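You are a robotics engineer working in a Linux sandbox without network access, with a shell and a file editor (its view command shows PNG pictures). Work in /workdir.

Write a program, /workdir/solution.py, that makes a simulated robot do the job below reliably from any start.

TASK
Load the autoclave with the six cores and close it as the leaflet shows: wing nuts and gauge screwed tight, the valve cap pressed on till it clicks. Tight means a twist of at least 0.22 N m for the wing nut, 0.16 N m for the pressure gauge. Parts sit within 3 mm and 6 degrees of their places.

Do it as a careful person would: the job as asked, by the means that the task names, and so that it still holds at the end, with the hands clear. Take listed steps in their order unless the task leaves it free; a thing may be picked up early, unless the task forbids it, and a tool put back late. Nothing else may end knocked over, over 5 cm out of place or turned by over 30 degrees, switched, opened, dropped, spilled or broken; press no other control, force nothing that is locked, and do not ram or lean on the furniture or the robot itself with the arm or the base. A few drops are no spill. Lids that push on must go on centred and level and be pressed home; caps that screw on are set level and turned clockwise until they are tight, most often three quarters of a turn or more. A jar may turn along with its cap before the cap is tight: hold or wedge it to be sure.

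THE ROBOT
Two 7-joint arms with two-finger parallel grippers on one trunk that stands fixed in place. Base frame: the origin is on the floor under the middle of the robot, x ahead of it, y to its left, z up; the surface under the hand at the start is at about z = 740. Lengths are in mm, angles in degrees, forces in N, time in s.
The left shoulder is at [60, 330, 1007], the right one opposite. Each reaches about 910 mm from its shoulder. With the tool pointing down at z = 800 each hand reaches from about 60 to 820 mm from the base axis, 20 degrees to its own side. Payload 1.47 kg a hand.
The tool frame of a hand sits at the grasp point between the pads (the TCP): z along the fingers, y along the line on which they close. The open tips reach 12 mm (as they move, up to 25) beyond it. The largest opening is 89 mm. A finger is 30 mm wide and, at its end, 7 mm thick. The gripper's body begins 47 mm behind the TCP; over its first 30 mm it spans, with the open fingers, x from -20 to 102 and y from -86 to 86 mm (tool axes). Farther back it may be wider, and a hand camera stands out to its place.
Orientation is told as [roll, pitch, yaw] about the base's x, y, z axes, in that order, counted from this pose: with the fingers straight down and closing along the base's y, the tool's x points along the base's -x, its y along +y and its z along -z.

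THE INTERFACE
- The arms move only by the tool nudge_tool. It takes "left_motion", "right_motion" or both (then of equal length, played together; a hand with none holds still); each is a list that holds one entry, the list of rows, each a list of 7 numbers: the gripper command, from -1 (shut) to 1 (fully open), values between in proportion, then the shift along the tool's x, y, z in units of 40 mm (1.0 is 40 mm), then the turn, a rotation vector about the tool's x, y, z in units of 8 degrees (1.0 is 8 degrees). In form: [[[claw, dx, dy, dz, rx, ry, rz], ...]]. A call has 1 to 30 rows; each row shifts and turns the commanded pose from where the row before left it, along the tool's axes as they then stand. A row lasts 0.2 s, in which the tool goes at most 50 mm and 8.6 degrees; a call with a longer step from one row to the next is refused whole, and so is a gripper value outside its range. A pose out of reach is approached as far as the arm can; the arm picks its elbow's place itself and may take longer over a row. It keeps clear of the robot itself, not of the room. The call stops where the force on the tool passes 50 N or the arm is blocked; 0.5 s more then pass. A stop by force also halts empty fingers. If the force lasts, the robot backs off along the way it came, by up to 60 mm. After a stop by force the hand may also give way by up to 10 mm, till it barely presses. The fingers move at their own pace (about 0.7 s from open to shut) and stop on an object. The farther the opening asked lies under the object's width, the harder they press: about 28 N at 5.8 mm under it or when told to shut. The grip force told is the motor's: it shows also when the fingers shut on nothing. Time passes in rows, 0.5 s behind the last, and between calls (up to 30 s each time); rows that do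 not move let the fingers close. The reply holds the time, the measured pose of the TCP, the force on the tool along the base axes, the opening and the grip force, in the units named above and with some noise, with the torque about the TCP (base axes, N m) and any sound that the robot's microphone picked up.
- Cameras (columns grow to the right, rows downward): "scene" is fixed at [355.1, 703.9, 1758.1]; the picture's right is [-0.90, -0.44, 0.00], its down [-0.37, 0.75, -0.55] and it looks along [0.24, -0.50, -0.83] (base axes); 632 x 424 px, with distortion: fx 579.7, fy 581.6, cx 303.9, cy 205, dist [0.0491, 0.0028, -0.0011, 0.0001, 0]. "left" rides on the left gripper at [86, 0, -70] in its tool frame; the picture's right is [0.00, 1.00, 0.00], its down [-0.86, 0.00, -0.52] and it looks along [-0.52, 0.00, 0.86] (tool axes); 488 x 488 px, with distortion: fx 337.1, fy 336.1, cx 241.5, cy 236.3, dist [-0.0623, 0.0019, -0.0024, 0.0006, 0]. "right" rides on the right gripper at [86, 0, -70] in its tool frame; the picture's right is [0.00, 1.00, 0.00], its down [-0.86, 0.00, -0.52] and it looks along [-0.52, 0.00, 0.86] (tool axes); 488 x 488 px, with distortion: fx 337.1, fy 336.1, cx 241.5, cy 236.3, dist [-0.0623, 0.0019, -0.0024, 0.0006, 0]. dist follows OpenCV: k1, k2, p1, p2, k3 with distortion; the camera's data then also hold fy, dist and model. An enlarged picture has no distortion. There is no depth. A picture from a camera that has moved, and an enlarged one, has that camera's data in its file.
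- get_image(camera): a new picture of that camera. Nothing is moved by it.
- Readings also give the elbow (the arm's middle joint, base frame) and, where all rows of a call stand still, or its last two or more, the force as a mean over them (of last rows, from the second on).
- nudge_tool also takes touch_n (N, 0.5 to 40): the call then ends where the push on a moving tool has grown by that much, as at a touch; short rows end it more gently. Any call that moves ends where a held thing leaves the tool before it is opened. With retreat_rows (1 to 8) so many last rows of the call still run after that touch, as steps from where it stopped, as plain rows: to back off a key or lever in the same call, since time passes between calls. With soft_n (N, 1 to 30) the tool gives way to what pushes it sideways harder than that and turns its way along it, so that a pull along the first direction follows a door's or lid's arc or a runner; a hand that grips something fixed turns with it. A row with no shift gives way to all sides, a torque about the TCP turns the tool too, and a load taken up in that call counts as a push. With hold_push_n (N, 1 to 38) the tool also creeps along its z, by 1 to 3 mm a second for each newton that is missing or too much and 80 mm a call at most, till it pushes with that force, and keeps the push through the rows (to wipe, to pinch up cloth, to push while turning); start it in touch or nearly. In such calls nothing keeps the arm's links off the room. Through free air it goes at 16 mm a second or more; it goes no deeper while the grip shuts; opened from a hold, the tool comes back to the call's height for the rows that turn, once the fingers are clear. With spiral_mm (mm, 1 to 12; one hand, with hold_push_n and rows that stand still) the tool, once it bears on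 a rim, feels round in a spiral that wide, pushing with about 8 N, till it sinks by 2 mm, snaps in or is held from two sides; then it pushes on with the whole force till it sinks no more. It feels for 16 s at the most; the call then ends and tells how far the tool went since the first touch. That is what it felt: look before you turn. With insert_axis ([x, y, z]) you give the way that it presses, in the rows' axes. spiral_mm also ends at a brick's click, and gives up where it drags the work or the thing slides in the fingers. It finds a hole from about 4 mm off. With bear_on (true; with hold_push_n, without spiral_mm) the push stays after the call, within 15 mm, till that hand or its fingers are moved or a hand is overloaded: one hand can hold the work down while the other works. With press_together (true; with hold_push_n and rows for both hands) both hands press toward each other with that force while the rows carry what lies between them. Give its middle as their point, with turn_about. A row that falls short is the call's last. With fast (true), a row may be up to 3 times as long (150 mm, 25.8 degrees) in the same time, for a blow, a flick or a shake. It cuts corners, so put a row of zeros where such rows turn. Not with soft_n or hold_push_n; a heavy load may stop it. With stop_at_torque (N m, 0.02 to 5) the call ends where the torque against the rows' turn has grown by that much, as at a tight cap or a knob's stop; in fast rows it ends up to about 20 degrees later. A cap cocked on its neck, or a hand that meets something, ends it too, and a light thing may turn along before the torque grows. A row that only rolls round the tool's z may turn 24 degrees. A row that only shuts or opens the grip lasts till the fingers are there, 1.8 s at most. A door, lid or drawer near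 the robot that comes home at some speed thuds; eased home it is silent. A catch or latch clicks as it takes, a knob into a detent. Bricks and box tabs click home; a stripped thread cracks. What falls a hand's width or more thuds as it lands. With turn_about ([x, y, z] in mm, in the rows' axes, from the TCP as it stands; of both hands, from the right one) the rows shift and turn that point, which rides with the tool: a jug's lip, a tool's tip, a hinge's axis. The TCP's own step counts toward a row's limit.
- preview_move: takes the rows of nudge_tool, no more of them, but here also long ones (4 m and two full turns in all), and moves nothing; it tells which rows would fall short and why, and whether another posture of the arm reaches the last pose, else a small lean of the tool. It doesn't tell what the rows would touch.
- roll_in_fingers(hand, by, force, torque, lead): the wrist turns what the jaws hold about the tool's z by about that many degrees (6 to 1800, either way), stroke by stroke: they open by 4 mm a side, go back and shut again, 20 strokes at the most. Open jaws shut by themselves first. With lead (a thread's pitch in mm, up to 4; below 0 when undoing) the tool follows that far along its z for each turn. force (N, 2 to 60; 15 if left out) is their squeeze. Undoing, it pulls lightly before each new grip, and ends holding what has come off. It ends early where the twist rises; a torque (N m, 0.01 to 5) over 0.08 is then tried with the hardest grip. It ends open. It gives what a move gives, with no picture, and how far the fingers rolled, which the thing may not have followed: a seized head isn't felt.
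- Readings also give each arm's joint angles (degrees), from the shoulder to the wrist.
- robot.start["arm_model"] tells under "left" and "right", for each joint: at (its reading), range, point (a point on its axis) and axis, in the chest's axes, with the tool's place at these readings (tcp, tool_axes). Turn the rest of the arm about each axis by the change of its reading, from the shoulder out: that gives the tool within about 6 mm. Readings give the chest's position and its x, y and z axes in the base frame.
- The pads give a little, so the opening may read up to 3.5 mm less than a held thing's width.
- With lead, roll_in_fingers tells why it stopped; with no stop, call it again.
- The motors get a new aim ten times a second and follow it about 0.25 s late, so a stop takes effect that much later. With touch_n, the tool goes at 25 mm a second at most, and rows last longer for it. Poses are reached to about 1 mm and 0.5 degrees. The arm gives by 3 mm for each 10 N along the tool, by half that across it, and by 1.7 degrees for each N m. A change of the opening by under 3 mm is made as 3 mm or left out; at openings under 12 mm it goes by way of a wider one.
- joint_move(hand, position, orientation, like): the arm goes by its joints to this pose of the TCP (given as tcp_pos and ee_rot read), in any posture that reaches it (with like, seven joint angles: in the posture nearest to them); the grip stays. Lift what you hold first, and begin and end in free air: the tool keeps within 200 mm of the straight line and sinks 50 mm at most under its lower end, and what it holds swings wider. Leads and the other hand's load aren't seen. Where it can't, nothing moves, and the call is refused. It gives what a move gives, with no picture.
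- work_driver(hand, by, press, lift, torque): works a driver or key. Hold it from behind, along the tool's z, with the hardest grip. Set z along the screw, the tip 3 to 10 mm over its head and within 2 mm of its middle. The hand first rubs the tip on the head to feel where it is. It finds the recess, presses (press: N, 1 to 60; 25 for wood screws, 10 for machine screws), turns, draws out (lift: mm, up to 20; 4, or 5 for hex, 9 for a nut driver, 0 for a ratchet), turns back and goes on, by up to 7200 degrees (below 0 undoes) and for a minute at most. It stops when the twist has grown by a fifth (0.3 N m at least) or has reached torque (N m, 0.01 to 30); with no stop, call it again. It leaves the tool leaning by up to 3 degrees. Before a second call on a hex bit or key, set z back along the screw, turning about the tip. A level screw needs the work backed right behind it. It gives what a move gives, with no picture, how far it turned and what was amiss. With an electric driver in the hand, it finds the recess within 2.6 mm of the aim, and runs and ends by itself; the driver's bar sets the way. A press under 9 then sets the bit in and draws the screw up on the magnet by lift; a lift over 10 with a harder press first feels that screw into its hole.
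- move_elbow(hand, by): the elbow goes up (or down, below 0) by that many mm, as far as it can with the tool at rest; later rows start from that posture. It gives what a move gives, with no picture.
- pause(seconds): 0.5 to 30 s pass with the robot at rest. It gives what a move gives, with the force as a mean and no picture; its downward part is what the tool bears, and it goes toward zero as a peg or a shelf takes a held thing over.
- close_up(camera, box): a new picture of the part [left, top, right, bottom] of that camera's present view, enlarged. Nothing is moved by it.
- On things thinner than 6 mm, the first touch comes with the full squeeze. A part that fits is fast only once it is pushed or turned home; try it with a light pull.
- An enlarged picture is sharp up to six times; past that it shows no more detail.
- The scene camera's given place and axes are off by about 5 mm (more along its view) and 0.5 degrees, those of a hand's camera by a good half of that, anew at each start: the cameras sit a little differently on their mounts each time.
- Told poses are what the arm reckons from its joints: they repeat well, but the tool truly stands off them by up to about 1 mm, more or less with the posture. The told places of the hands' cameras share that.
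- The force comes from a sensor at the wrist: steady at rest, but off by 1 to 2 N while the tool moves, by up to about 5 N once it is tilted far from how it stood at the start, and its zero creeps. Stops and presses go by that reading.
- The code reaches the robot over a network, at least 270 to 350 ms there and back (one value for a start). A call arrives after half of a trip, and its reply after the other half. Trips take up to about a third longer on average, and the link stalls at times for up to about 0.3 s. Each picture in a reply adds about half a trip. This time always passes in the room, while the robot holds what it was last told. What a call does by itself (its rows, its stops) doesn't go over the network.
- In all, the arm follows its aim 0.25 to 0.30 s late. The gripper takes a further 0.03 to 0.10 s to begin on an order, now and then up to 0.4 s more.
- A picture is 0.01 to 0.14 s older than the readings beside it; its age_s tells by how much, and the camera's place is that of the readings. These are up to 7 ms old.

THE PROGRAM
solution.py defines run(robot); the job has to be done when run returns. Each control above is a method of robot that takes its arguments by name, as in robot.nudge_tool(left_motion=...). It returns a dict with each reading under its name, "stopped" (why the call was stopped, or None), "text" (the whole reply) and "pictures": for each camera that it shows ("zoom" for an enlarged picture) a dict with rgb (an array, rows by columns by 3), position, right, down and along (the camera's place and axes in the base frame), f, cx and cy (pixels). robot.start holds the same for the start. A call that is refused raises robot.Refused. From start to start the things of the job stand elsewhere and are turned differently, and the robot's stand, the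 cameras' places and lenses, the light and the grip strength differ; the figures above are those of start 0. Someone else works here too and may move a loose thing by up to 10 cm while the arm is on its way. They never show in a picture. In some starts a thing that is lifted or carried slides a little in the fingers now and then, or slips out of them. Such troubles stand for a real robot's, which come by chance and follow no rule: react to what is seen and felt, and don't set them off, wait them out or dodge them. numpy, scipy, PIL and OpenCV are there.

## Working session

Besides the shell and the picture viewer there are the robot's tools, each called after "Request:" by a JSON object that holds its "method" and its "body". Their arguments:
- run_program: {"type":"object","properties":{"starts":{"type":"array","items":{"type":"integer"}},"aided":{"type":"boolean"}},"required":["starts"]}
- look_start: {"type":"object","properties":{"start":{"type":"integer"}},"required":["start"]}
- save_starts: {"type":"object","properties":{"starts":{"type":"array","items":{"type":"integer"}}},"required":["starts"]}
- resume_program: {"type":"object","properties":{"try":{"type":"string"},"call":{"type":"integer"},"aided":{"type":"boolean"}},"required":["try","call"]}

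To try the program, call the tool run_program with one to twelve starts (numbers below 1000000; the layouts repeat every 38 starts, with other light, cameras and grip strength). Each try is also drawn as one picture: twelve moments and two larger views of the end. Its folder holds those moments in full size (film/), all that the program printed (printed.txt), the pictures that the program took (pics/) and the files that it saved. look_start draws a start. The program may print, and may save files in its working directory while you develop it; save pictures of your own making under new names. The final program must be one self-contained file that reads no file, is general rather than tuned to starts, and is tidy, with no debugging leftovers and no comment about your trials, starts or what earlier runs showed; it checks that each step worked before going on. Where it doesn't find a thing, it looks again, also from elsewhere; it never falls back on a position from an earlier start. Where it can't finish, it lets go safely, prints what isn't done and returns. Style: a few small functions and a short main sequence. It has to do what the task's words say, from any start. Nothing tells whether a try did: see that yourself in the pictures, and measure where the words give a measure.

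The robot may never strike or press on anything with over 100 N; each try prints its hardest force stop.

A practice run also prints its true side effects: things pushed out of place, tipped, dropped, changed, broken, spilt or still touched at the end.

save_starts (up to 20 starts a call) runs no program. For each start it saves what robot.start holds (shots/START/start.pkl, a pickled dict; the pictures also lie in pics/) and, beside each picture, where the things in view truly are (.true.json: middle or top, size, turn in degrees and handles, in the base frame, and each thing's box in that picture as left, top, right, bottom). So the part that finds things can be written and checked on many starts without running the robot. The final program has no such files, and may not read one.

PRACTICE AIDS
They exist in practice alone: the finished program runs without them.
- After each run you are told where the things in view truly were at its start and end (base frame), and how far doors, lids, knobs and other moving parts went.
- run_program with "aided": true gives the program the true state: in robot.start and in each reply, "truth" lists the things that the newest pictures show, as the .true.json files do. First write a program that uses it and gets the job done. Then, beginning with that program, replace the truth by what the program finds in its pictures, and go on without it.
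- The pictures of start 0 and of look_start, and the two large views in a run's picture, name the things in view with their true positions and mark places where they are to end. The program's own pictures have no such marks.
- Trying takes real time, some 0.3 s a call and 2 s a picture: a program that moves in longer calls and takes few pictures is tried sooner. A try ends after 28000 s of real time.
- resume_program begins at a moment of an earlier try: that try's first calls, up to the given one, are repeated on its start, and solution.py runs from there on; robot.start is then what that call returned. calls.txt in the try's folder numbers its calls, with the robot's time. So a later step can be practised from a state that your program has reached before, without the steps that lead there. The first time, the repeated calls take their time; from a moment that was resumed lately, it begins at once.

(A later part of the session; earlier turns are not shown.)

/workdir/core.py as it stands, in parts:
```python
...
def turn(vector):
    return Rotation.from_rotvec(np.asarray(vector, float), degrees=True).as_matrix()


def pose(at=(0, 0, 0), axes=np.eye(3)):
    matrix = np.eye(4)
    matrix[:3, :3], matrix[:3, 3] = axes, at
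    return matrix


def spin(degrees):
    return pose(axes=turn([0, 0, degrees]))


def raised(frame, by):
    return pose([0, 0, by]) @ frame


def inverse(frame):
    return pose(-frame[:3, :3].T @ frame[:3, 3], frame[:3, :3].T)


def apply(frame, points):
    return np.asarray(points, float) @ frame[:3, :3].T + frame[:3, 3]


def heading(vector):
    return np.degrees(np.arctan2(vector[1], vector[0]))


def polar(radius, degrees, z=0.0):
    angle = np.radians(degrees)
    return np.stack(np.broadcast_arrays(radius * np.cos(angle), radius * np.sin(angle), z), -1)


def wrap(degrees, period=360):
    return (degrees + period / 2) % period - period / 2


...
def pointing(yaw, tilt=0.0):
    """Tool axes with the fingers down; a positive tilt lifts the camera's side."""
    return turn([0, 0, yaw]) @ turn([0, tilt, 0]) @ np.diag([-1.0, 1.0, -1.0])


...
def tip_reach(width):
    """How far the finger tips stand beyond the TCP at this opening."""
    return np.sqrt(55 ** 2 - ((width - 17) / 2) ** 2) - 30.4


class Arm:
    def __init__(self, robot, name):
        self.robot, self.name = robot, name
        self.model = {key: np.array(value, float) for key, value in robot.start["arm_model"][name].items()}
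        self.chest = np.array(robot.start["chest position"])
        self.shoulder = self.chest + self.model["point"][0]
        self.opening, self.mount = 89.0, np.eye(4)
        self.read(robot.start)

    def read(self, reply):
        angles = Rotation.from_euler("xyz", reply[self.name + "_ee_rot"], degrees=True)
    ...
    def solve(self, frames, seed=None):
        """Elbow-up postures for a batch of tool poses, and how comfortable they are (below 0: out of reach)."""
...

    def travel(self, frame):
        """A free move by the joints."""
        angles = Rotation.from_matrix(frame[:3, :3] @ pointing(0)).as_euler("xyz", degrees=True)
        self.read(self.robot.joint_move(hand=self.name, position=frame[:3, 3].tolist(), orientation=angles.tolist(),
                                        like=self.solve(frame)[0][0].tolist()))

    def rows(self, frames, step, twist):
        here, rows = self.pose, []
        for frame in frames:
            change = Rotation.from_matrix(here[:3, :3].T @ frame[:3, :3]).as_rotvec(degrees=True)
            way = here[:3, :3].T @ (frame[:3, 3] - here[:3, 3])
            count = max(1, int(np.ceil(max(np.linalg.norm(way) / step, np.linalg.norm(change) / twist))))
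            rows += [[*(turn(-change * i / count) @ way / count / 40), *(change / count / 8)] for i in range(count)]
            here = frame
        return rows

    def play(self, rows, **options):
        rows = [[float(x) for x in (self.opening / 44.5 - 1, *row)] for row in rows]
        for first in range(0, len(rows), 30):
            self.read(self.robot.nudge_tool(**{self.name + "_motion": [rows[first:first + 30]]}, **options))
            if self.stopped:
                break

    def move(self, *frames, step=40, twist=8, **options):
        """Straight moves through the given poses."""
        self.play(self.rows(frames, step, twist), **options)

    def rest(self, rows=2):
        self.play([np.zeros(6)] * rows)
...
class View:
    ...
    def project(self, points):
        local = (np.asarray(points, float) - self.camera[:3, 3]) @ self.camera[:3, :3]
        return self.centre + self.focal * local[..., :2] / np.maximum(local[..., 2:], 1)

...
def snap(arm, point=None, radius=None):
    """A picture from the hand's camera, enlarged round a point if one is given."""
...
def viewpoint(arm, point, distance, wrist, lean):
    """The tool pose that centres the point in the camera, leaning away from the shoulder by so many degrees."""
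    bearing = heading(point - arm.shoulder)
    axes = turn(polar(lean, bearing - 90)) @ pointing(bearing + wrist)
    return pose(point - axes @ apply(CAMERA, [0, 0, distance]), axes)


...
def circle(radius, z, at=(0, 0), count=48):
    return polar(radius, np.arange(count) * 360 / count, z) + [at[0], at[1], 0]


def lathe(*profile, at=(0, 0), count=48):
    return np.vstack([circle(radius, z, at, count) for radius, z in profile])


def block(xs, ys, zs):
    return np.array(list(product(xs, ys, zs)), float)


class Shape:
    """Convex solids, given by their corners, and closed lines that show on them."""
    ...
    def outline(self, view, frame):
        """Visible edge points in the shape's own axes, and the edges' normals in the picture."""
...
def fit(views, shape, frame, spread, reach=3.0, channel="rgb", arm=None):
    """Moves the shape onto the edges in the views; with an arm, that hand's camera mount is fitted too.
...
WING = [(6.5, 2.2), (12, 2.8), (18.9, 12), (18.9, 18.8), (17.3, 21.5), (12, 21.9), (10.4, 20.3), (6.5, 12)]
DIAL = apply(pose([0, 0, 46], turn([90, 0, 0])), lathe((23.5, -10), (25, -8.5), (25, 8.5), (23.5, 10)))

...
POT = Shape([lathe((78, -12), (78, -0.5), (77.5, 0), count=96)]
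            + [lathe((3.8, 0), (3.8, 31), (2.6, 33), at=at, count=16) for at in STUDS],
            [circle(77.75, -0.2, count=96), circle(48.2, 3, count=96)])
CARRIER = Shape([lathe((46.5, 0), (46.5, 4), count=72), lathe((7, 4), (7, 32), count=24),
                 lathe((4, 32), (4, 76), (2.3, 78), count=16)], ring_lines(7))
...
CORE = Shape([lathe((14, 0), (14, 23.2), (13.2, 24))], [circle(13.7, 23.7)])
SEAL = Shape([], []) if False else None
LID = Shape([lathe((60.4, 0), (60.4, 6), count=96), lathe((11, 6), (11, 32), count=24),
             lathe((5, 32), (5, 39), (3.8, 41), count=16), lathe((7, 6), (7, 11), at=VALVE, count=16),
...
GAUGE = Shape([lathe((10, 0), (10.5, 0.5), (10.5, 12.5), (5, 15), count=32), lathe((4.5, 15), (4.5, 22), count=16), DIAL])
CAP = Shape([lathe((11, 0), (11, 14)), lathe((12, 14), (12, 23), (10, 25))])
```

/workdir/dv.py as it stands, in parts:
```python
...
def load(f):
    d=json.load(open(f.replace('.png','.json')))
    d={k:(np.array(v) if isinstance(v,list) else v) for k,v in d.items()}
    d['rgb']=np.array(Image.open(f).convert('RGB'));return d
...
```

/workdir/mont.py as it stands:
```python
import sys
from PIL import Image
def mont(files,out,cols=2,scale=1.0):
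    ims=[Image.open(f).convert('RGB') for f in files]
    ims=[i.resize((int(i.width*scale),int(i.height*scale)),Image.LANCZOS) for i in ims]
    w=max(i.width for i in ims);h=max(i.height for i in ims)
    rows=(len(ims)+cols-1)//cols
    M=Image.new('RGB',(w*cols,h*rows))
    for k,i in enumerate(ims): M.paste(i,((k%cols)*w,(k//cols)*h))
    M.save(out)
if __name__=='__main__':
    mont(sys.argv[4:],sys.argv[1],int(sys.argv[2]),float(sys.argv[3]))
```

```bash
cd /workdir; python3 - <<'E'
import re
s=open('src/b_arm.py').read()
a=s.index("    def travel(self, frame):")
s=s[:a]+'''    def travel(self, frame):
        """A free move by the joints."""
        angles = Rotation.from_matrix(frame[:3, :3] @ pointing(0)).as_euler("xyz", degrees=True)
        self.read(self.robot.joint_move(hand=self.name, position=frame[:3, 3].tolist(), orientation=angles.tolist(),
                                        like=self.solve(frame)[0][0].tolist()))
        self.aim = self.pose if self.stopped else frame

    def move(self, *frames, step=40, twist=8, rest=0, **options):
        """Straight moves through the given poses; tells whether something stopped them."""
        rows = []
        for frame in frames:
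            change = Rotation.from_matrix(self.aim[:3, :3].T @ frame[:3, :3]).as_rotvec(degrees=True)
            way = self.aim[:3, :3].T @ (frame[:3, 3] - self.aim[:3, 3])
            count = max(1, int(np.ceil(max(np.linalg.norm(way) / step, np.linalg.norm(change) / twist))))
            rows += [[*(turn(-change * i / count) @ way / count / 40), *(change / count / 8)] for i in range(count)]
            self.aim = frame
        rows = [[float(x) for x in (self.opening / 44.5 - 1, *row)] for row in rows + [np.zeros(6)] * rest]
        for first in range(0, len(rows), 30):
            self.read(self.robot.nudge_tool(**{self.name + "_motion": [rows[first:first + 30]]}, **options))
            if self.stopped or "out of reach" in self.text:
                self.aim = self.pose
                return True
        return False

    def grip(self, opening):
        self.opening = float(np.clip(opening, 0, 89))
        self.move(rest=1)
'''
s=s.replace("        self.read(robot.start)\n","        self.read(robot.start)\n        self.aim = self.pose\n")
open('src/b_arm.py','w').write(s)
s=open('src/e_parts.py').read()
s=s.replace('''SEAL = Shape([], []) if False else None
''','''SEAL = Shape([lathe((58, 0), (59, 1), (59, 7), (58, 8), count=96)], [circle(51.5, 8, count=96)])
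''').replace("CAP = Shape([lathe((11, 0), (11, 14)), lathe((12, 14), (12, 23), (10, 25))])","CAP = Shape([lathe((11, 0), (11, 24), (9.5, 26))])").replace("lathe((23.5, -10), (25, -8.5), (25, 8.5), (23.5, 10))","lathe((23.5, -11), (25, -9.5), (25, 9.5), (23.5, 11))")
s+='''

def fingers(width):
    tip = tip_reach(width)
    return Shape([block(xs, (side * width / 2, side * (width / 2 + thick)), (tip - 41, tip - back))
                  for side in (-1, 1) for xs, thick, back in (((-15, 15), 7, 0), ((-8.5, 8.5), 13.5, 9.5))])
'''
open('src/e_parts.py','w').write(s)
E
cat > src/x_dev.py <<'E'


import pickle,os,glob,json,time
LOG=open('log.txt','w')
np.set_printoptions(precision=2,suppress=True,linewidth=200)
def log(*a): print(*a,file=LOG,flush=True)
def desc(T):
    return f"[{T[0,3]:.2f} {T[1,3]:.2f} {T[2,3]:.2f} | z {T[:3,2].round(3)} hx {heading(T[:3,0]):.1f}]"
def show(a,t=''):
    log(t,a.name,desc(a.pose),'err',a.pose[:3,3]-a.aim[:3,3],'w',a.width,'F',a.force,'T',a.torque,a.stopped or '',[l for l in a.text.split('\n') if not l.startswith(('left_','right_','chest','left joints','right joints'))])
class Counted:
    """counts calls, keeps the last reply"""
    def __init__(s,robot):
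        s.r=robot;s.n=0;s.start=dict(robot.start);s.Refused=robot.Refused;s.last=robot.start
        if 'arm_model' not in s.start: s.start['arm_model']=pickle.load(open('/workdir/shots/0/start.pkl','rb'))['arm_model']
    def __getattr__(s,k):
        def f(**kw):
            s.n+=1;r=getattr(s.r,k)(**kw);s.last=r;return r
        return f
def drawn(v,*sf,name=None):
    im=v.rgb.astype(np.uint8).copy()
    for s,f in sf:
        for u in v.project(apply(f,s.outline(v,f)[0])): cv2.circle(im,tuple(np.round(u*16).astype(int).tolist()),9,(0,255,0),-1,cv2.LINE_AA,4)
    cv2.imwrite(name+'.png',im[...,::-1])
def truths(robot,*names):
    for t in robot.last.get('truth',[]):
        if not names or any(n in t['name'] for n in names): log('   truth',t['name'],t['centre'],t['yaw'],t['tilt'],t['foot_top_z'])
E
cat > src/x_exp.py <<'E'
def setup(robot):
    robot=Counted(robot);L,R=Arm(robot,'left'),Arm(robot,'right');M=pickle.load(open('/workdir/v/M0.pkl','rb'));L.mount,R.mount=M['left'],M['right']
    for a in (L,R): a.opening=a.width if a.width>88 else 0
    return robot,L,R
def park(a): a.travel(pose([330,480*np.sign(a.shoulder[1]),1020],pointing(180+30*np.sign(a.shoulder[1]))))
def bearing(a,p): return heading(np.asarray(p)-a.shoulder)
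def hand(point,yaw,tilt,width,depth):
    ax=pointing(yaw,tilt);return pose(np.asarray(point,float)+ax[:,2]*(depth-tip_reach(width)),ax)
def at_z(T,z): return raised(T,z-T[2,3])
def go(a,T,safe=960):
    if a.pose[2,3]<safe-45: a.move(at_z(a.aim,safe-40))
    a.travel(at_z(T,max(safe,T[2,3])))
    if T[2,3]<safe: a.move(T)
def look(a,shape,T,name,spread=(3,3,.2,.1,.1,5),reach=4,psi=(180,),d=200):
    V=[];c=apply(T,shape.middle)
    for p in psi:
        for lean in (5,20,35):
            F=viewpoint(a,c,d,p,lean)
            if a.solve(F)[1][0]>0: break
        go(a,F);v=snap(a,c,shape.radius+15);v.blockers=[(fingers(a.width),a.pose)];V.append(v)
    T,sh=fit(V,shape,T,spread,reach);log('look',name,desc(T),round(sh,2));drawn(V[0],(shape,T),name='look_'+name);truths(a.robot,name[:3]);return T
def inhand(a,shape,G,name,spread=(1,1,1,3,3,3)):
    T=a.pose@G;v=snap(a,apply(T,shape.middle),shape.radius+15);v.blockers=[(fingers(a.width+2),a.pose)]
    T2,sh=fit([v],shape,T,spread,3);log('inhand',name,desc(T),'->',desc(T2),round(sh,2));drawn(v,(shape,T2),name='hand_'+name);truths(a.robot,name[:3]);return inverse(a.pose)@T2
def repot(a,P,*blk):
    v=snap(a,P[:3,3],100);v.blockers=[(fingers(a.width+2),a.pose),*blk]
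    T,sh=fit([v],POT,P,(1,1,.3,.05,.05,.3),2.5);log('pot',desc(T),round(sh,2));return T
def pick(a,T,F,open_,shut=0):
    a.opening=open_;go(a,raised(F,40));a.move(raised(F,8));a.move(F,step=4,touch_n=6,rest=1);show(a,'down');a.grip(shut);show(a,'shut');G=inverse(a.pose)@T
    a.move(raised(F,10),step=5);return G
E
cat > src/x2.py <<'E'
def run(robot):
    robot,L,R=setup(robot);park(R);a=L
    P=pose([547.5,59.5,840])
    T=look(a,CARRIER,pose([702,234,740])@spin(61),'carrier',psi=(180,100))
    yaw=min([heading(T[:3,0])+120*k+0 for k in range(3)],key=lambda y:abs(wrap(y-bearing(a,T[:3,3])-180)))
    F=hand(apply(T,[0,0,78]),yaw,0,8,22)
    G=pick(a,T,F,30)
    a.move(at_z(F,990));G=inhand(a,CARRIER,G,'carrier')
    S=[pose([*P[:2,3],760])@spin(225+120*k) for k in range(3)]
    S=min(S,key=lambda s:abs(wrap(heading((s@inverse(G))[:3,1])-90-bearing(a,P[:3,3])-180)))
    a.travel(raised(S,130)@inverse(G));show(a,'hover')
    G=inhand(a,CARRIER,G,'carrier2');P2=repot(a,P,(CARRIER,a.pose@G));S[:2,3]=P2[:2,3]
    a.move(raised(S,92)@inverse(G),rest=2);show(a,'above')
    for z in (70,40,10,-6):
        st=a.move(raised(S,z)@inverse(G),step=5,touch_n=5);show(a,f'z{z}');log('  carrier at',desc(a.pose@G))
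        if st: break
    a.move(rest=3);show(a,'rest');a.move(raised(a.aim,1),rest=2);show(a,'up1')
    a.grip(24);show(a,'open');a.move(at_z(a.aim,950));show(a,'up');a.grip(89)
    S=look(a,CARRIER,S,'carrier_in',spread=(1,1,3,.1,.1,5),psi=(180,));log('calls',robot.n)
E
cat > mk.sh <<'E'
#!/bin/bash
# mk.sh exp : core + dev helpers + experiment
cd /workdir; cat src/[a-e]_*.py src/x_dev.py src/x_exp.py src/$1.py > solution.py; cat src/[a-w]_*.py > core.py; python3 -m py_compile solution.py
E
./mk.sh x2
```

```text
(no output)
```

Request:
{"method": "run_program", "body": {"starts": [0], "aided": true}}

```text
start 0: the program ran to its end; ended at 53 s after 33 calls; force stops 0; side effects: none; picture: runs/012_start0/film.png
truly, at the start (base frame, mm): lower carrier middle [702.0, 234.0, 779.0], turned 91.0 degrees; core shelf middle [563.0, 230.0, 754.0], turned -80.0 degrees; concrete core middle [428.0, 194.0, 752.0], turned -5.0 degrees; concrete core middle [394.0, 127.0, 752.0], turned 60.0 degrees; concrete core middle [764.0, 63.0, 752.0], turned -125.0 degrees; concrete core middle [496.0, 324.0, 752.0], turned 135.0 degrees; concrete core middle [356.0, 270.0, 752.0], turned 90.0 degrees; concrete core middle [487.0, 398.0, 752.0], turned -171.0 degrees; red seal middle [672.0, 415.0, 744.0], turned -92.0 degrees; autoclave lid middle [734.0, -139.0, 760.0], turned 88.0 degrees; thick washer middle [435.0, -113.0, 757.0], turned -98.0 degrees; thick washer middle [428.0, -163.0, 757.0], turned -98.0 degrees; thick washer middle [421.0, -212.0, 757.0], turned -98.0 degrees; thick washer middle [413.0, -262.0, 757.0], turned -98.0 degrees; wing nut middle [382.0, 57.0, 748.0], turned 174.0 degrees; wing nut middle [426.0, -48.0, 748.0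], turned 67.0 degrees
truly, at the end (base frame, mm): lower carrier middle [548.0, 60.0, 799.0], turned 16.0 degrees; core shelf middle [563.0, 230.0, 754.0], turned -80.0 degrees; concrete core middle [428.0, 194.0, 752.0], turned -5.0 degrees; concrete core middle [394.0, 127.0, 752.0], turned 60.0 degrees; concrete core middle [764.0, 63.0, 752.0], turned -125.0 degrees; concrete core middle [496.0, 324.0, 752.0], turned 135.0 degrees; concrete core middle [356.0, 270.0, 752.0], turned 90.0 degrees; concrete core middle [487.0, 398.0, 752.0], turned -171.0 degrees; red seal middle [672.0, 415.0, 744.0], turned -92.0 degrees; autoclave lid middle [734.0, -139.0, 760.0], turned 88.0 degrees; thick washer middle [435.0, -113.0, 757.0], turned -98.0 degrees; thick washer middle [428.0, -163.0, 757.0], turned -98.0 degrees; thick washer middle [421.0, -212.0, 757.0], turned -98.0 degrees; thick washer middle [413.0, -262.0, 757.0], turned -98.0 degrees; wing nut middle [382.0, 57.0, 748.0], turned 174.0 degrees; wing nut middle [426.0, -48.0, 748.0], turned 67.0 degrees
```

```bash
cd /workdir; cat runs/012_start0/log.txt | cut -c1-330; ls runs/012_start0; python3 mont.py v/a.png 2 1 runs/012_start0/{look_carrier,hand_carrier,hand_carrier2,look_carrier_in}.png
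```

```text
look carrier [700.87 233.22 739.59 | z [0. 0. 1.] hx 60.6] 0.71
   truth lower carrier [702.0, 234.0, 779.0] 91.0 0 [740.0, 818.0]
down left [700.70 232.70 820.20 | z [ 0.  0. -1.] hx 0.4] err [-0.17 -0.59  0.2 ] w 29.6 F [-0.3  0.1  0. ] T [-0.02 -0.04  0.01]  ['clock: 24.7']
shut left [701.00 232.80 820.60 | z [ 0.  0. -1.] hx 0.4] err [ 0.13 -0.49  0.6 ] w 8.0 F [0.01 0.24 0.14] T [-0.05 -0.02  0.02]  ['clock: 26.1']
inhand carrier [700.73 233.62 909.29 | z [0. 0. 1.] hx 60.6] -> [701.68 232.23 909.08 | z [-0.01 -0.    1.  ] hx 60.8] 0.84
   truth lower carrier [702.0, 233.0, 949.0] 91.0 1 [909.0, 988.0]
hover left [548.70 59.50 971.60 | z [-0.01  0.01 -1.  ] hx -75.2] err [0.03 0.02 0.38] w 8.0 F [-0.2  0.  -2.6] T [-0.01 -0.03  0.  ]  ['clock: 31.9']
inhand carrier2 [547.23 59.59 890.39 | z [ 0. -0.  1.] hx -14.8] -> [548.06 58.77 885.74 | z [0.01 0.   1.  ] hx -15.5] 0.75
   truth lower carrier [549.0, 59.0, 926.0] 15.0 0 [886.0, 965.0]
pot [547.40 59.46 839.12 | z [ 0. -0.  1.] hx 0.1] 0.81
above left [547.10 59.70 937.60 | z [-0.    0.01 -1.  ] hx -74.7] err [-0.48 -0.48 -0.27] w 8.0 F [-0.1  -0.01 -3.09] T [0.04 0.   0.  ]  ['clock: 34.3']
z70 left [547.30 60.50 915.20 | z [-0.    0.01 -1.  ] hx -74.7] err [-0.28  0.32 -0.67] w 8.0 F [-0.2  0.3 -2.6] T [-0.05 -0.03  0.02]  ['clock: 36.1']
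  carrier at [547.14 59.73 829.33 | z [-0.  0.  1.] hx -15.0]
z40 left [547.30 60.70 885.60 | z [-0.    0.01 -1.  ] hx -74.7] err [-0.28  0.52 -0.27] w 8.0 F [-0.2  0.  -2.5] T [ 0.   -0.03  0.01]  ['clock: 38.4']
  carrier at [547.14 59.93 799.73 | z [-0.  0.  1.] hx -15.0]
z10 left [547.60 61.10 855.60 | z [-0.    0.01 -1.  ] hx -74.7] err [ 0.02  0.92 -0.27] w 8.0 F [-0.4  0.  -2.4] T [ 0.   -0.06  0.01]  ['clock: 40.6']
  carrier at [547.44 60.33 769.73 | z [-0.  0.  1.] hx -15.0]
z-6 left [547.10 61.40 844.50 | z [-0.    0.01 -1.  ] hx -74.6] err [0. 0. 0.] w 8.0 F [-0.3  0.  -2.3] T [ 0.   -0.06  0.01] stopped in row 4 (left hand): the force on the tool changed by as much as was asked; the commanded pose now lies on the row's line, as far along as the tool got ['clock: 42.3', "stopped in row 4 (left han
  carrier at [546.94 60.63 758.63 | z [-0.  0.  1.] hx -14.9]
rest left [547.20 61.10 844.60 | z [-0.    0.01 -1.  ] hx -74.7] err [ 0.1 -0.3  0.1] w 8.0 F [-0.52  0.1  -2.53] T [-0.04 -0.06  0.01]  ['clock: 43.7']
up1 left [547.10 61.10 845.90 | z [-0.    0.01 -1.  ] hx -74.7] err [ 0.  -0.3  0.4] w 8.0 F [-0.4   0.09 -2.5 ] T [ 0.   -0.05  0.  ]  ['clock: 45.2']
open left [547.20 61.00 846.00 | z [-0.    0.01 -1.  ] hx -74.7] err [ 0.1 -0.4  0.5] w 24.4 F [-0.3   0.08 -0.67] T [ 0.   -0.05  0.01]  ['clock: 46.4']
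up left [547.30 61.70 949.90 | z [-0.    0.01 -1.  ] hx -74.7] err [ 0.2  0.3 -0.1] w 24.4 F [-0.4  0.4 -0.2] T [-0.05 -0.06  0.  ]  ['clock: 47.8']
look carrier_in [547.16 59.47 759.14 | z [0. 0. 1.] hx -15.7] 0.56
   truth lower carrier [548.0, 60.0, 799.0] 16.0 0 [760.0, 838.0]
calls 33
calls.txt
film
film.png
hand_carrier.png
hand_carrier2.png
log.txt
look_carrier.png
look_carrier_in.png
pics
printed.txt
solution.py
```

View /workdir/v/a.png

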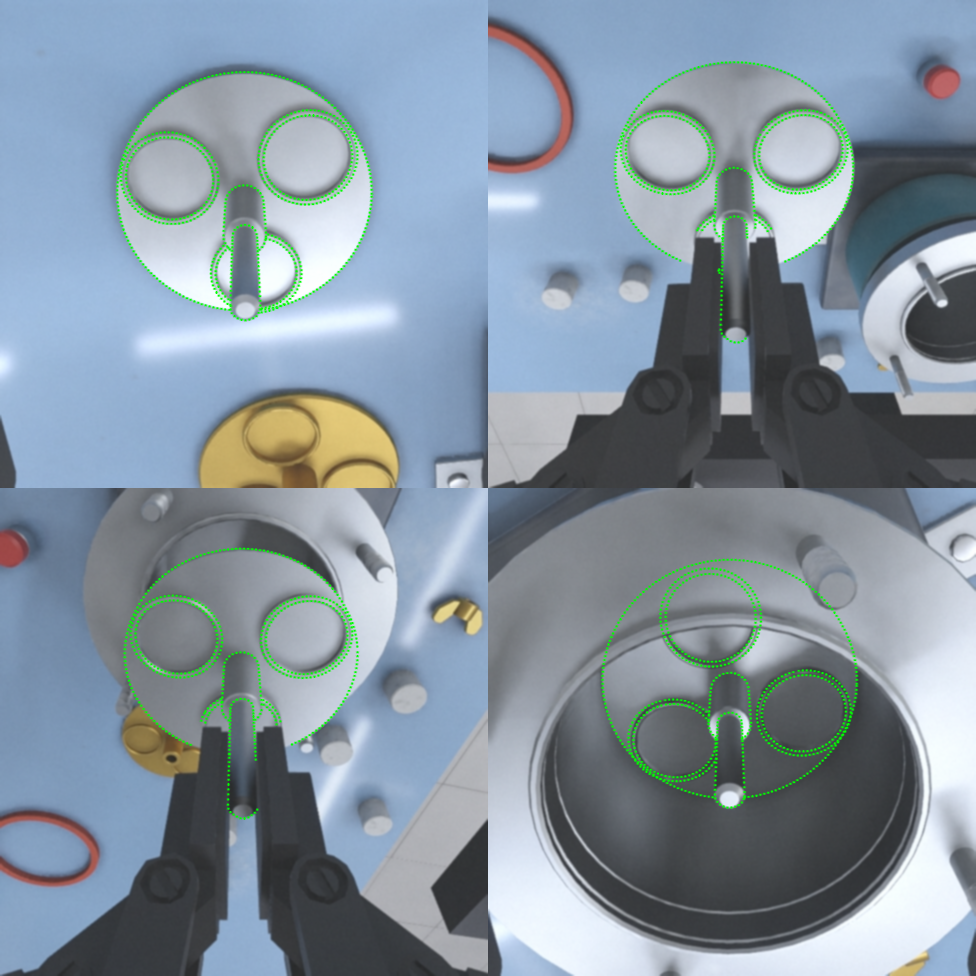

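```bash
cd /workdir
python3 - <<'E'
s=open('src/b_arm.py').read()
a=s.index("    def move(self");b=s.index("    def grip")
s=s[:a]+'''    def move(self, *frames, step=40, twist=8, rest=0, **options):
        """Straight moves through the given poses; tells whether something stopped them."""
        rows, start = [], self.aim
        for frame in frames:
            change = Rotation.from_matrix(self.aim[:3, :3].T @ frame[:3, :3]).as_rotvec(degrees=True)
            way = self.aim[:3, :3].T @ (frame[:3, 3] - self.aim[:3, 3])
            count = max(1, int(np.ceil(max(np.linalg.norm(way) / step, np.linalg.norm(change) / twist))))
            rows += [[*(turn(-change * i / count) @ way / count / 40), *(change / count / 8)] for i in range(count)]
            self.aim = frame
        rows = [[float(x) for x in (self.opening / 44.5 - 1, *row)] for row in rows + [np.zeros(6)] * rest]
        for first in range(0, len(rows), 30):
            self.read(self.robot.nudge_tool(**{self.name + "_motion": [rows[first:first + 30]]}, **options))
            if self.stopped or "out of reach" in self.text:
                upright = np.allclose(start[:2], self.aim[:2], atol=0.01)
                self.aim = raised(start, self.pose[2, 3] - start[2, 3]) if upright else self.pose
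                return True
        return False

'''+s[b:]
open('src/b_arm.py','w').write(s)
s=open('src/x_dev.py').read()
s=s.replace("a.stopped or '',[l for l in a.text.split('\\n') if not l.startswith(('left_','right_','chest','left joints','right joints'))])","[l[:400].replace('the force on the tool changed by as much as was asked; the commanded pose now lies on the row','TOUCH') for l in a.text.split('\\n') if not l.startswith(('left_','right_','chest','left joints','right joints'))])")
open('src/x_dev.py','w').write(s)
E
cat > src/x3.py <<'E'
def run(robot):
    robot,L,R=setup(robot);a=L;P=pose([547.5,59.5,840])
    def probe(ring,x0,w,yaw,tilt=0,y0=0,z0=850):
        a.opening=w
        p=P[:3,3]+polar(x0,ring)+polar(y0,ring+90);p[2]=z0
        F=hand(p,yaw,tilt,w,0)
        a.move(at_z(a.aim,930),at_z(F,930),F,twist=8)
        st=a.move(raised(F,772-z0),step=5,touch_n=3)
        tip=apply(a.pose,[0,0,tip_reach(w)])
        log('probe ring',ring,'x0',x0,'y0',y0,'w',w,a.width,'yaw',yaw,'tilt',tilt,'tip',tip-[*P[:2,3],0],st,a.force,a.torque)
    a.travel(pose([547.5,59.5,930],pointing(180)))
    for w in (28,34,40,46,52,58,64): probe(0,0,w,180)
    for x0 in (8,14,18,22,26): probe(0,x0,28,180)
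    for x0 in (14,18,22): probe(0,x0,32,180)
    probe(0,24,28,180,10);probe(0,28,28,180,15);probe(0,28,28,180,20)
    for yaw in (150,135,120,105,90): probe(0,0,28,yaw)
    for yaw in (150,135,120,105,90): probe(120,18,28,yaw)
    for yaw in (90,75,60,45): probe(240,18,28,yaw)
    a.move(at_z(a.aim,950));log(robot.n)
E
./mk.sh x3
```

```text
(no output)
```

Request:
{"method": "resume_program", "body": {"try": "012_start0", "call": 33}}

```text
start 0: the program ran to its end; ended at 238 s after 66 calls; force stops 0; side effects: none; picture: runs/013_start0/film.png
truly, at the start (base frame, mm): lower carrier middle [702.0, 234.0, 779.0], turned 91.0 degrees; core shelf middle [563.0, 230.0, 754.0], turned -80.0 degrees; concrete core middle [428.0, 194.0, 752.0], turned -5.0 degrees; concrete core middle [394.0, 127.0, 752.0], turned 60.0 degrees; concrete core middle [764.0, 63.0, 752.0], turned -125.0 degrees; concrete core middle [496.0, 324.0, 752.0], turned 135.0 degrees; concrete core middle [356.0, 270.0, 752.0], turned 90.0 degrees; concrete core middle [487.0, 398.0, 752.0], turned -171.0 degrees; red seal middle [672.0, 415.0, 744.0], turned -92.0 degrees; autoclave lid middle [734.0, -139.0, 760.0], turned 88.0 degrees; thick washer middle [435.0, -113.0, 757.0], turned -98.0 degrees; thick washer middle [428.0, -163.0, 757.0], turned -98.0 degrees; thick washer middle [421.0, -212.0, 757.0], turned -98.0 degrees; thick washer middle [413.0, -262.0, 757.0], turned -98.0 degrees; wing nut middle [382.0, 57.0, 748.0], turned 174.0 degrees; wing nut middle [426.0, -48.0, 748.0], turned 67.0 degrees
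truly, at the end (base frame, mm): lower carrier middle [547.0, 60.0, 799.0], turned 16.0 degrees; core shelf middle [563.0, 230.0, 754.0], turned -80.0 degrees; concrete core middle [428.0, 194.0, 752.0], turned -5.0 degrees; concrete core middle [394.0, 127.0, 752.0], turned 60.0 degrees; concrete core middle [764.0, 63.0, 752.0], turned -125.0 degrees; concrete core middle [496.0, 324.0, 752.0], turned 135.0 degrees; concrete core middle [356.0, 270.0, 752.0], turned 90.0 degrees; concrete core middle [487.0, 398.0, 752.0], turned -171.0 degrees; red seal middle [672.0, 415.0, 744.0], turned -92.0 degrees; autoclave lid middle [734.0, -139.0, 760.0], turned 88.0 degrees; thick washer middle [435.0, -113.0, 757.0], turned -98.0 degrees; thick washer middle [428.0, -163.0, 757.0], turned -98.0 degrees; thick washer middle [421.0, -212.0, 757.0], turned -98.0 degrees; thick washer middle [413.0, -262.0, 757.0], turned -98.0 degrees; wing nut middle [382.0, 57.0, 748.0], turned 174.0 degrees; wing nut middle [426.0, -48.0, 748.0], turned 67.0 degrees
```

```bash
cd /workdir; ls runs | tail -1; cat runs/013*/log.txt; tail -3 runs/013*/calls.txt; cat runs/013*/printed.txt
```

```text
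013_start0
probe ring 0 x0 0 y0 0 w 28 27.5 yaw 180 tilt 0 tip [  0.94  -0.08 785.58] True [-0.6  0.6  0.9] [-0.05 -0.06 -0.01]
probe ring 0 x0 0 y0 0 w 34 33.6 yaw 180 tilt 0 tip [  0.74  -0.43 787.16] True [-0.5  0.5  0.8] [-0.05 -0.02 -0.01]
probe ring 0 x0 0 y0 0 w 40 39.7 yaw 180 tilt 0 tip [  0.34  -0.36 790.62] True [-0.2  0.   0.4] [ 0.   -0.02  0.01]
probe ring 0 x0 0 y0 0 w 46 45.1 yaw 180 tilt 0 tip [  0.24  -0.   793.05] True [-1.   1.5  0.9] [-0.06 -0.06 -0.03]
probe ring 0 x0 0 y0 0 w 52 52.1 yaw 180 tilt 0 tip [  0.54   0.26 795.96] True [-0.4  1.1  0.5] [-0.05  0.02 -0.01]
probe ring 0 x0 0 y0 0 w 58 58.0 yaw 180 tilt 0 tip [  0.84   0.13 799.06] True [-0.6  0.8  0.5] [-0.05 -0.01 -0.01]
probe ring 0 x0 0 y0 0 w 64 64.0 yaw 180 tilt 0 tip [  1.13   0.43 802.17] True [ 2.1 -0.3  1.1] [-0.02  0.03 -0.02]
probe ring 0 x0 8 y0 0 w 28 27.9 yaw 180 tilt 0 tip [  8.38  -0.13 785.88] True [-0.2  0.1  0.9] [-0.04 -0.02  0.  ]
probe ring 0 x0 14 y0 0 w 28 27.5 yaw 180 tilt 0 tip [ 14.34  -0.43 788.48] True [-0.7  0.8  0.3] [-0.04 -0.03 -0.02]
probe ring 0 x0 18 y0 0 w 28 27.9 yaw 180 tilt 0 tip [ 17.94  -0.53 793.38] True [-0.6  0.3 -0.1] [-0.04 -0.05  0.01]
probe ring 0 x0 22 y0 0 w 28 27.9 yaw 180 tilt 0 tip [ 21.83  -0.27 796.38] True [-1.9  1.   0.6] [-0.07 -0.1  -0.06]
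probe ring 0 x0 26 y0 0 w 28 27.5 yaw 180 tilt 0 tip [ 25.74  -0.03 801.58] True [-0.5  0.6  0.2] [-0.03  0.   -0.01]
probe ring 0 x0 14 y0 0 w 32 31.5 yaw 180 tilt 0 tip [ 14.44  -0.23 790.41] True [-0.3  0.8  0.2] [-0.04  0.02  0.  ]
probe ring 0 x0 18 y0 0 w 32 31.5 yaw 180 tilt 0 tip [ 18.14   0.47 791.71] True [-0.5 -0.2  0.2] [ 0.02 -0.01  0.  ]
probe ring 0 x0 22 y0 0 w 32 31.5 yaw 180 tilt 0 tip [ 21.73  -0.23 796.31] True [-1.8  0.4  0.6] [-0.06 -0.07 -0.01]
probe ring 0 x0 24 y0 0 w 28 27.5 yaw 180 tilt 10 tip [ 24.67   0.41 788.25] True [-0.7  0.9 -0.1] [-0.03 -0.05 -0.01]
probe ring 0 x0 28 y0 0 w 28 27.5 yaw 180 tilt 15 tip [ 28.15  -0.47 838.09] True [-0.1  0.1 -0.6] [-0.01 -0.02  0.01]
probe ring 0 x0 28 y0 0 w 28 27.5 yaw 180 tilt 20 tip [ 27.78  -0.8  791.23] True [0.1 0.3 0. ] [-0.03  0.01  0.  ]
probe ring 0 x0 0 y0 0 w 28 27.5 yaw 150 tilt 0 tip [  1.02   0.14 785.68] True [-0.3  0.9  0.4] [-0.1   0.   -0.01]
probe ring 0 x0 0 y0 0 w 28 27.5 yaw 135 tilt 0 tip [  0.67   0.27 806.88] True [0.1 1.1 0.7] [-0.1   0.06 -0.04]
probe ring 0 x0 0 y0 0 w 28 27.5 yaw 120 tilt 0 tip [  0.76  -0.22 785.58] True [-0.3  0.6  0.8] [-0.06  0.   -0.02]
probe ring 0 x0 0 y0 0 w 28 27.5 yaw 105 tilt 0 tip [  0.8   -0.3  785.38] True [0.8 0.1 0.4] [-0.07  0.07  0.04]
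probe ring 0 x0 0 y0 0 w 28 27.5 yaw 90 tilt 0 tip [  0.8   -0.06 785.48] True [0.  0.9 0.4] [-0.1   0.    0.03]
probe ring 120 x0 18 y0 0 w 28 27.5 yaw 150 tilt 0 tip [ -8.68  14.54 794.78] True [-0.8 -1.5  0.2] [ 0.01 -0.03  0.01]
probe ring 120 x0 18 y0 0 w 28 27.5 yaw 135 tilt 0 tip [ -9.13  15.59 792.78] True [ 0.1 -0.9 -0.1] [-0.01  0.03 -0.02]
probe ring 120 x0 18 y0 0 w 28 27.5 yaw 120 tilt 0 tip [ -8.38  15.27 807.58] True [-1.3  0.6  1. ] [-0.04 -0.11  0.06]
probe ring 120 x0 18 y0 0 w 28 27.5 yaw 105 tilt 0 tip [ -8.68  15.68 793.18] True [ 0.8  0.2 -0.1] [-0.05  0.06  0.01]
probe ring 120 x0 18 y0 0 w 28 27.3 yaw 90 tilt 0 tip [ -7.38  14.7  795.08] True [ 3.1 -1.1  0.6] [-0.02  0.13  0.03]
probe ring 240 x0 18 y0 0 w 28 27.5 yaw 90 tilt 0 tip [ -8.64 -15.69 801.58] True [0.7 0.8 0.6] [-0.11  0.09  0.01]
probe ring 240 x0 18 y0 0 w 28 27.5 yaw 75 tilt 0 tip [ -8.49 -15.22 793.78] True [1.8 1.  0. ] [-0.05  0.1  -0.02]
probe ring 240 x0 18 y0 0 w 28 27.5 yaw 60 tilt 0 tip [ -8.82 -15.64 808.18] True [-0.6  1.1  0.5] [-0.1  -0.04  0.03]
probe ring 240 x0 18 y0 0 w 28 27.5 yaw 45 tilt 0 tip [ -9.03 -15.93 795.28] True [0.  0.7 0. ] [-0.05  0.    0.01]
66
97 232.9 s nudge_tool
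98 236.3 s nudge_tool
99 237.9 s nudge_tool
```

```bash
cd /workdir
cat > src/x4.py <<'E'
def run(robot):
    robot,L,R=setup(robot);a=L;P=pose([547.5,59.5,840])
    T=look(a,SEAL,pose([672,415,740]),'seal',psi=(180,100))
    b=bearing(a,T[:3,3]);d=b+90
    for k,F in enumerate([viewpoint(a,apply(T,polar(55,d,4)),120,180,l) for l in (31,-15)]):
        go(a,F,900);v=snap(a,apply(T,polar(55,d,4)),25);drawn(v,(SEAL,T),name=f'wall{k}')
    F=hand(apply(T,polar(54.3,d,8)),d+90,0,9,6)
    G=pick(a,T,F,24);show(a,'lift10');snap(a)
    a.move(raised(F,60),step=10);show(a,'lift');snap(a);truths(robot,'seal');log(robot.n)
    G=inhand(a,SEAL,G,'seal',spread=(2,2,3,15,15,1))
    robot.close_up(camera='scene',box=[150,250,300,400]);log(robot.n)
E
./mk.sh x4
```

```text
(no output)
```

Request:
{"method": "resume_program", "body": {"try": "012_start0", "call": 33, "aided": true}}

```text
start 0: the program ran to its end; ended at 92 s after 28 calls; force stops 0; side effects: none; picture: runs/014_start0/film.png
truly, at the start (base frame, mm): lower carrier middle [702.0, 234.0, 779.0], turned 91.0 degrees; core shelf middle [563.0, 230.0, 754.0], turned -80.0 degrees; concrete core middle [428.0, 194.0, 752.0], turned -5.0 degrees; concrete core middle [394.0, 127.0, 752.0], turned 60.0 degrees; concrete core middle [764.0, 63.0, 752.0], turned -125.0 degrees; concrete core middle [496.0, 324.0, 752.0], turned 135.0 degrees; concrete core middle [356.0, 270.0, 752.0], turned 90.0 degrees; concrete core middle [487.0, 398.0, 752.0], turned -171.0 degrees; red seal middle [672.0, 415.0, 744.0], turned -92.0 degrees; autoclave lid middle [734.0, -139.0, 760.0], turned 88.0 degrees; thick washer middle [435.0, -113.0, 757.0], turned -98.0 degrees; thick washer middle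 [428.0, -163.0, 757.0], turned -98.0 degrees; thick washer middle [421.0, -212.0, 757.0], turned -98.0 degrees; thick washer middle [413.0, -262.0, 757.0], turned -98.0 degrees; wing nut middle [382.0, 57.0, 748.0], turned 174.0 degrees; wing nut middle [426.0, -48.0, 748.0], turned 67.0 degrees
truly, at the end (base frame, mm): lower carrier middle [548.0, 60.0, 799.0], turned 16.0 degrees; core shelf middle [563.0, 230.0, 754.0], turned -80.0 degrees; concrete core middle [428.0, 194.0, 752.0], turned -5.0 degrees; concrete core middle [394.0, 127.0, 752.0], turned 60.0 degrees; concrete core middle [764.0, 63.0, 752.0], turned -125.0 degrees; concrete core middle [496.0, 324.0, 752.0], turned 135.0 degrees; concrete core middle [356.0, 270.0, 752.0], turned 90.0 degrees; concrete core middle [487.0, 398.0, 752.0], turned -171.0 degrees; red seal middle [609.0, 442.0, 744.0], turned -98.0 degrees; autoclave lid middle [734.0, -139.0, 760.0], turned 88.0 degrees; thick washer middle [435.0, -113.0, 757.0], turned -98.0 degrees; thick washer middle [428.0, -163.0, 757.0], turned -98.0 degrees; thick washer middle [421.0, -212.0, 757.0], turned -98.0 degrees; thick washer middle [413.0, -262.0, 757.0], turned -98.0 degrees; wing nut middle [382.0, 57.0, 748.0], turned 174.0 degrees; wing nut middle [426.0, -48.0, 748.0], turned 67.0 degrees
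```

```bash
cd /workdir; d=$(ls -d runs/* | tail -1); cat $d/log.txt $d/printed.txt; ls $d/pics/*.png; python3 mont.py v/a.png 3 0.67 $d/{look_seal,wall0,wall1,hand_seal}.png $(ls $d/pics/*.png | tail -4 | sed -n '1p;4p')
```

```text
look seal [671.73 414.33 739.00 | z [ 0. -0.  1.] hx 1.1] 0.86
   truth red seal [672.0, 415.0, 744.0] -92.0 0 [740.0, 748.0]
down left [664.70 468.00 772.50 | z [ 0. -0. -1.] hx 7.8] err [1.36 0.03 0.  ] w 24.8 F [-0.3  0.2  0.3] T [-0.03 -0.02  0.01] ['clock: 85.2', "stopped in row 4 (left hand): TOUCH's line, as far along as the tool got"]
shut left [664.90 467.70 771.60 | z [ 0. -0. -1.] hx 7.8] err [ 1.56 -0.27 -0.9 ] w 0.0 F [-0.14  0.07 -0.04] T [-0.04 -0.01  0.01] ['clock: 87.2']
lift10 left [664.50 467.90 774.70 | z [ 0. -0. -1.] hx 7.8] err [ 1.16 -0.07 -0.82] w 0.0 F [-0.4  0.1 -0.3] T [-0.02 -0.06  0.  ] ['clock: 88.2']
lift left [663.90 467.70 824.10 | z [ 0. -0. -1.] hx 7.8] err [ 0.56 -0.27 -1.42] w 0.0 F [-0.6  0.2 -0.7] T [-0.04 -0.08  0.  ] ['clock: 90.7']
   truth red seal [609.0, 442.0, 744.0] -98.0 0 [740.0, 748.0]
26
inhand seal [670.73 414.33 791.50 | z [ 0. -0.  1.] hx 1.1] -> [670.41 412.80 792.82 | z [0.03 0.06 1.  ] hx 1.0] 0.1
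   truth red seal [609.0, 442.0, 744.0] -98.0 0 [740.0, 748.0]
28
runs/014_start0/pics/043_zoom.png
runs/014_start0/pics/048_zoom.png
runs/014_start0/pics/053_zoom.png
runs/014_start0/pics/058_zoom.png
runs/014_start0/pics/063_zoom.png
runs/014_start0/pics/073_zoom.png
runs/014_start0/pics/076_zoom.png
runs/014_start0/pics/077_zoom.png
runs/014_start0/pics/078_zoom.png
```

View /workdir/v/a.png

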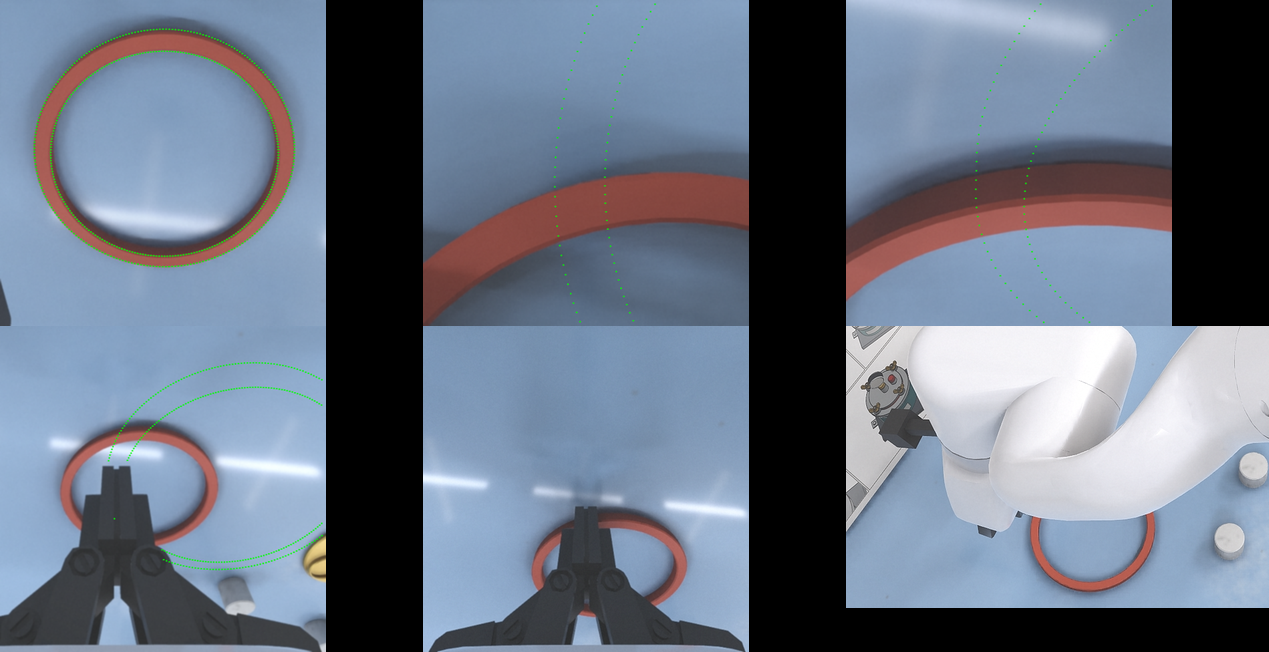

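```bash
cd /workdir
tail -2 runs/014*/calls.txt
python3 - <<'E'
s=open('src/x4.py').read()
s=s.replace("pose([672,415,740])","pose([609,442,740])").replace("    T=look(","    a.grip(89);T=look(").replace("psi=(180,100)","psi=(180,)")
s=s.replace("robot.close_up(camera='scene',box=[150,250,300,400]);log(robot.n)",'''log(robot.n)
    a.move(at_z(a.aim,960))
    b=bearing(a,P[:3,3]);S=pose([*P[:2,3],840])@spin(heading(T[:3,0])+b-bearing(a,T[:3,3]))
    a.travel(raised(S,45)@inverse(G));show(a,'hover');log(robot.n)
    G=inhand(a,SEAL,G,'seal2',spread=(2,2,3,15,15,1));P2=repot(a,P);S[:2,3]=P2[:2,3]
    a.move(raised(S,10)@inverse(G),rest=2);show(a,'above');G=inhand(a,SEAL,G,'seal3',spread=(2,2,3,15,15,1));log(robot.n)
    a.move(raised(S,10)@inverse(G),rest=2)
    a.move(raised(S,-3)@inverse(G),step=3,touch_n=4,rest=2);show(a,'down');log('  seal at',desc(a.pose@G))
    a.grip(18);show(a,'open');a.move(at_z(a.aim,950));a.grip(89)
    S=look(a,SEAL,S,'seal_in',spread=(1,1,3,3,3,1),psi=(180,));log('calls',robot.n)
''')
open('src/x4.py','w').write(s)
s=open('src/e_parts.py').read()
s=s.replace("circle(51.5, 8, count=96)","circle(52.3, 7.7, count=96)")
open('src/e_parts.py','w').write(s)
E
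./mk.sh x4
```

```text
60 91.4 s close_up
61 91.9 s close_up
```

Request:
{"method": "resume_program", "body": {"try": "014_start0", "call": 61, "aided": true}}

```text
start 0: the program ran to its end; ended at 141 s after 38 calls; force stops 0; side effects: none; picture: runs/015_start0/film.png
truly, at the start (base frame, mm): lower carrier middle [702.0, 234.0, 779.0], turned 91.0 degrees; core shelf middle [563.0, 230.0, 754.0], turned -80.0 degrees; concrete core middle [428.0, 194.0, 752.0], turned -5.0 degrees; concrete core middle [394.0, 127.0, 752.0], turned 60.0 degrees; concrete core middle [764.0, 63.0, 752.0], turned -125.0 degrees; concrete core middle [496.0, 324.0, 752.0], turned 135.0 degrees; concrete core middle [356.0, 270.0, 752.0], turned 90.0 degrees; concrete core middle [487.0, 398.0, 752.0], turned -171.0 degrees; red seal middle [672.0, 415.0, 744.0], turned -92.0 degrees; autoclave lid middle [734.0, -139.0, 760.0], turned 88.0 degrees; thick washer middle [435.0, -113.0, 757.0], turned -98.0 degrees; thick washer middle [428.0, -163.0, 757.0], turned -98.0 degrees; thick washer middle [421.0, -212.0, 757.0], turned -98.0 degrees; thick washer middle [413.0, -262.0, 757.0], turned -98.0 degrees; wing nut middle [382.0, 57.0, 748.0], turned 174.0 degrees; wing nut middle [426.0, -48.0, 748.0], turned 67.0 degrees
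truly, at the end (base frame, mm): lower carrier middle [548.0, 60.0, 799.0], turned 16.0 degrees; core shelf middle [563.0, 230.0, 754.0], turned -80.0 degrees; concrete core middle [428.0, 194.0, 752.0], turned -5.0 degrees; concrete core middle [394.0, 127.0, 752.0], turned 60.0 degrees; concrete core middle [764.0, 63.0, 752.0], turned -125.0 degrees; concrete core middle [496.0, 324.0, 752.0], turned 135.0 degrees; concrete core middle [356.0, 270.0, 752.0], turned 90.0 degrees; concrete core middle [487.0, 398.0, 752.0], turned -171.0 degrees; red seal middle [549.0, 60.0, 844.0], turned -140.0 degrees; autoclave lid middle [734.0, -139.0, 760.0], turned 88.0 degrees; thick washer middle [435.0, -113.0, 757.0], turned -98.0 degrees; thick washer middle [428.0, -163.0, 757.0], turned -98.0 degrees; thick washer middle [421.0, -212.0, 757.0], turned -98.0 degrees; thick washer middle [413.0, -262.0, 757.0], turned -98.0 degrees; wing nut middle [382.0, 57.0, 748.0], turned 174.0 degrees; wing nut middle [426.0, -48.0, 748.0], turned 67.0 degrees
```

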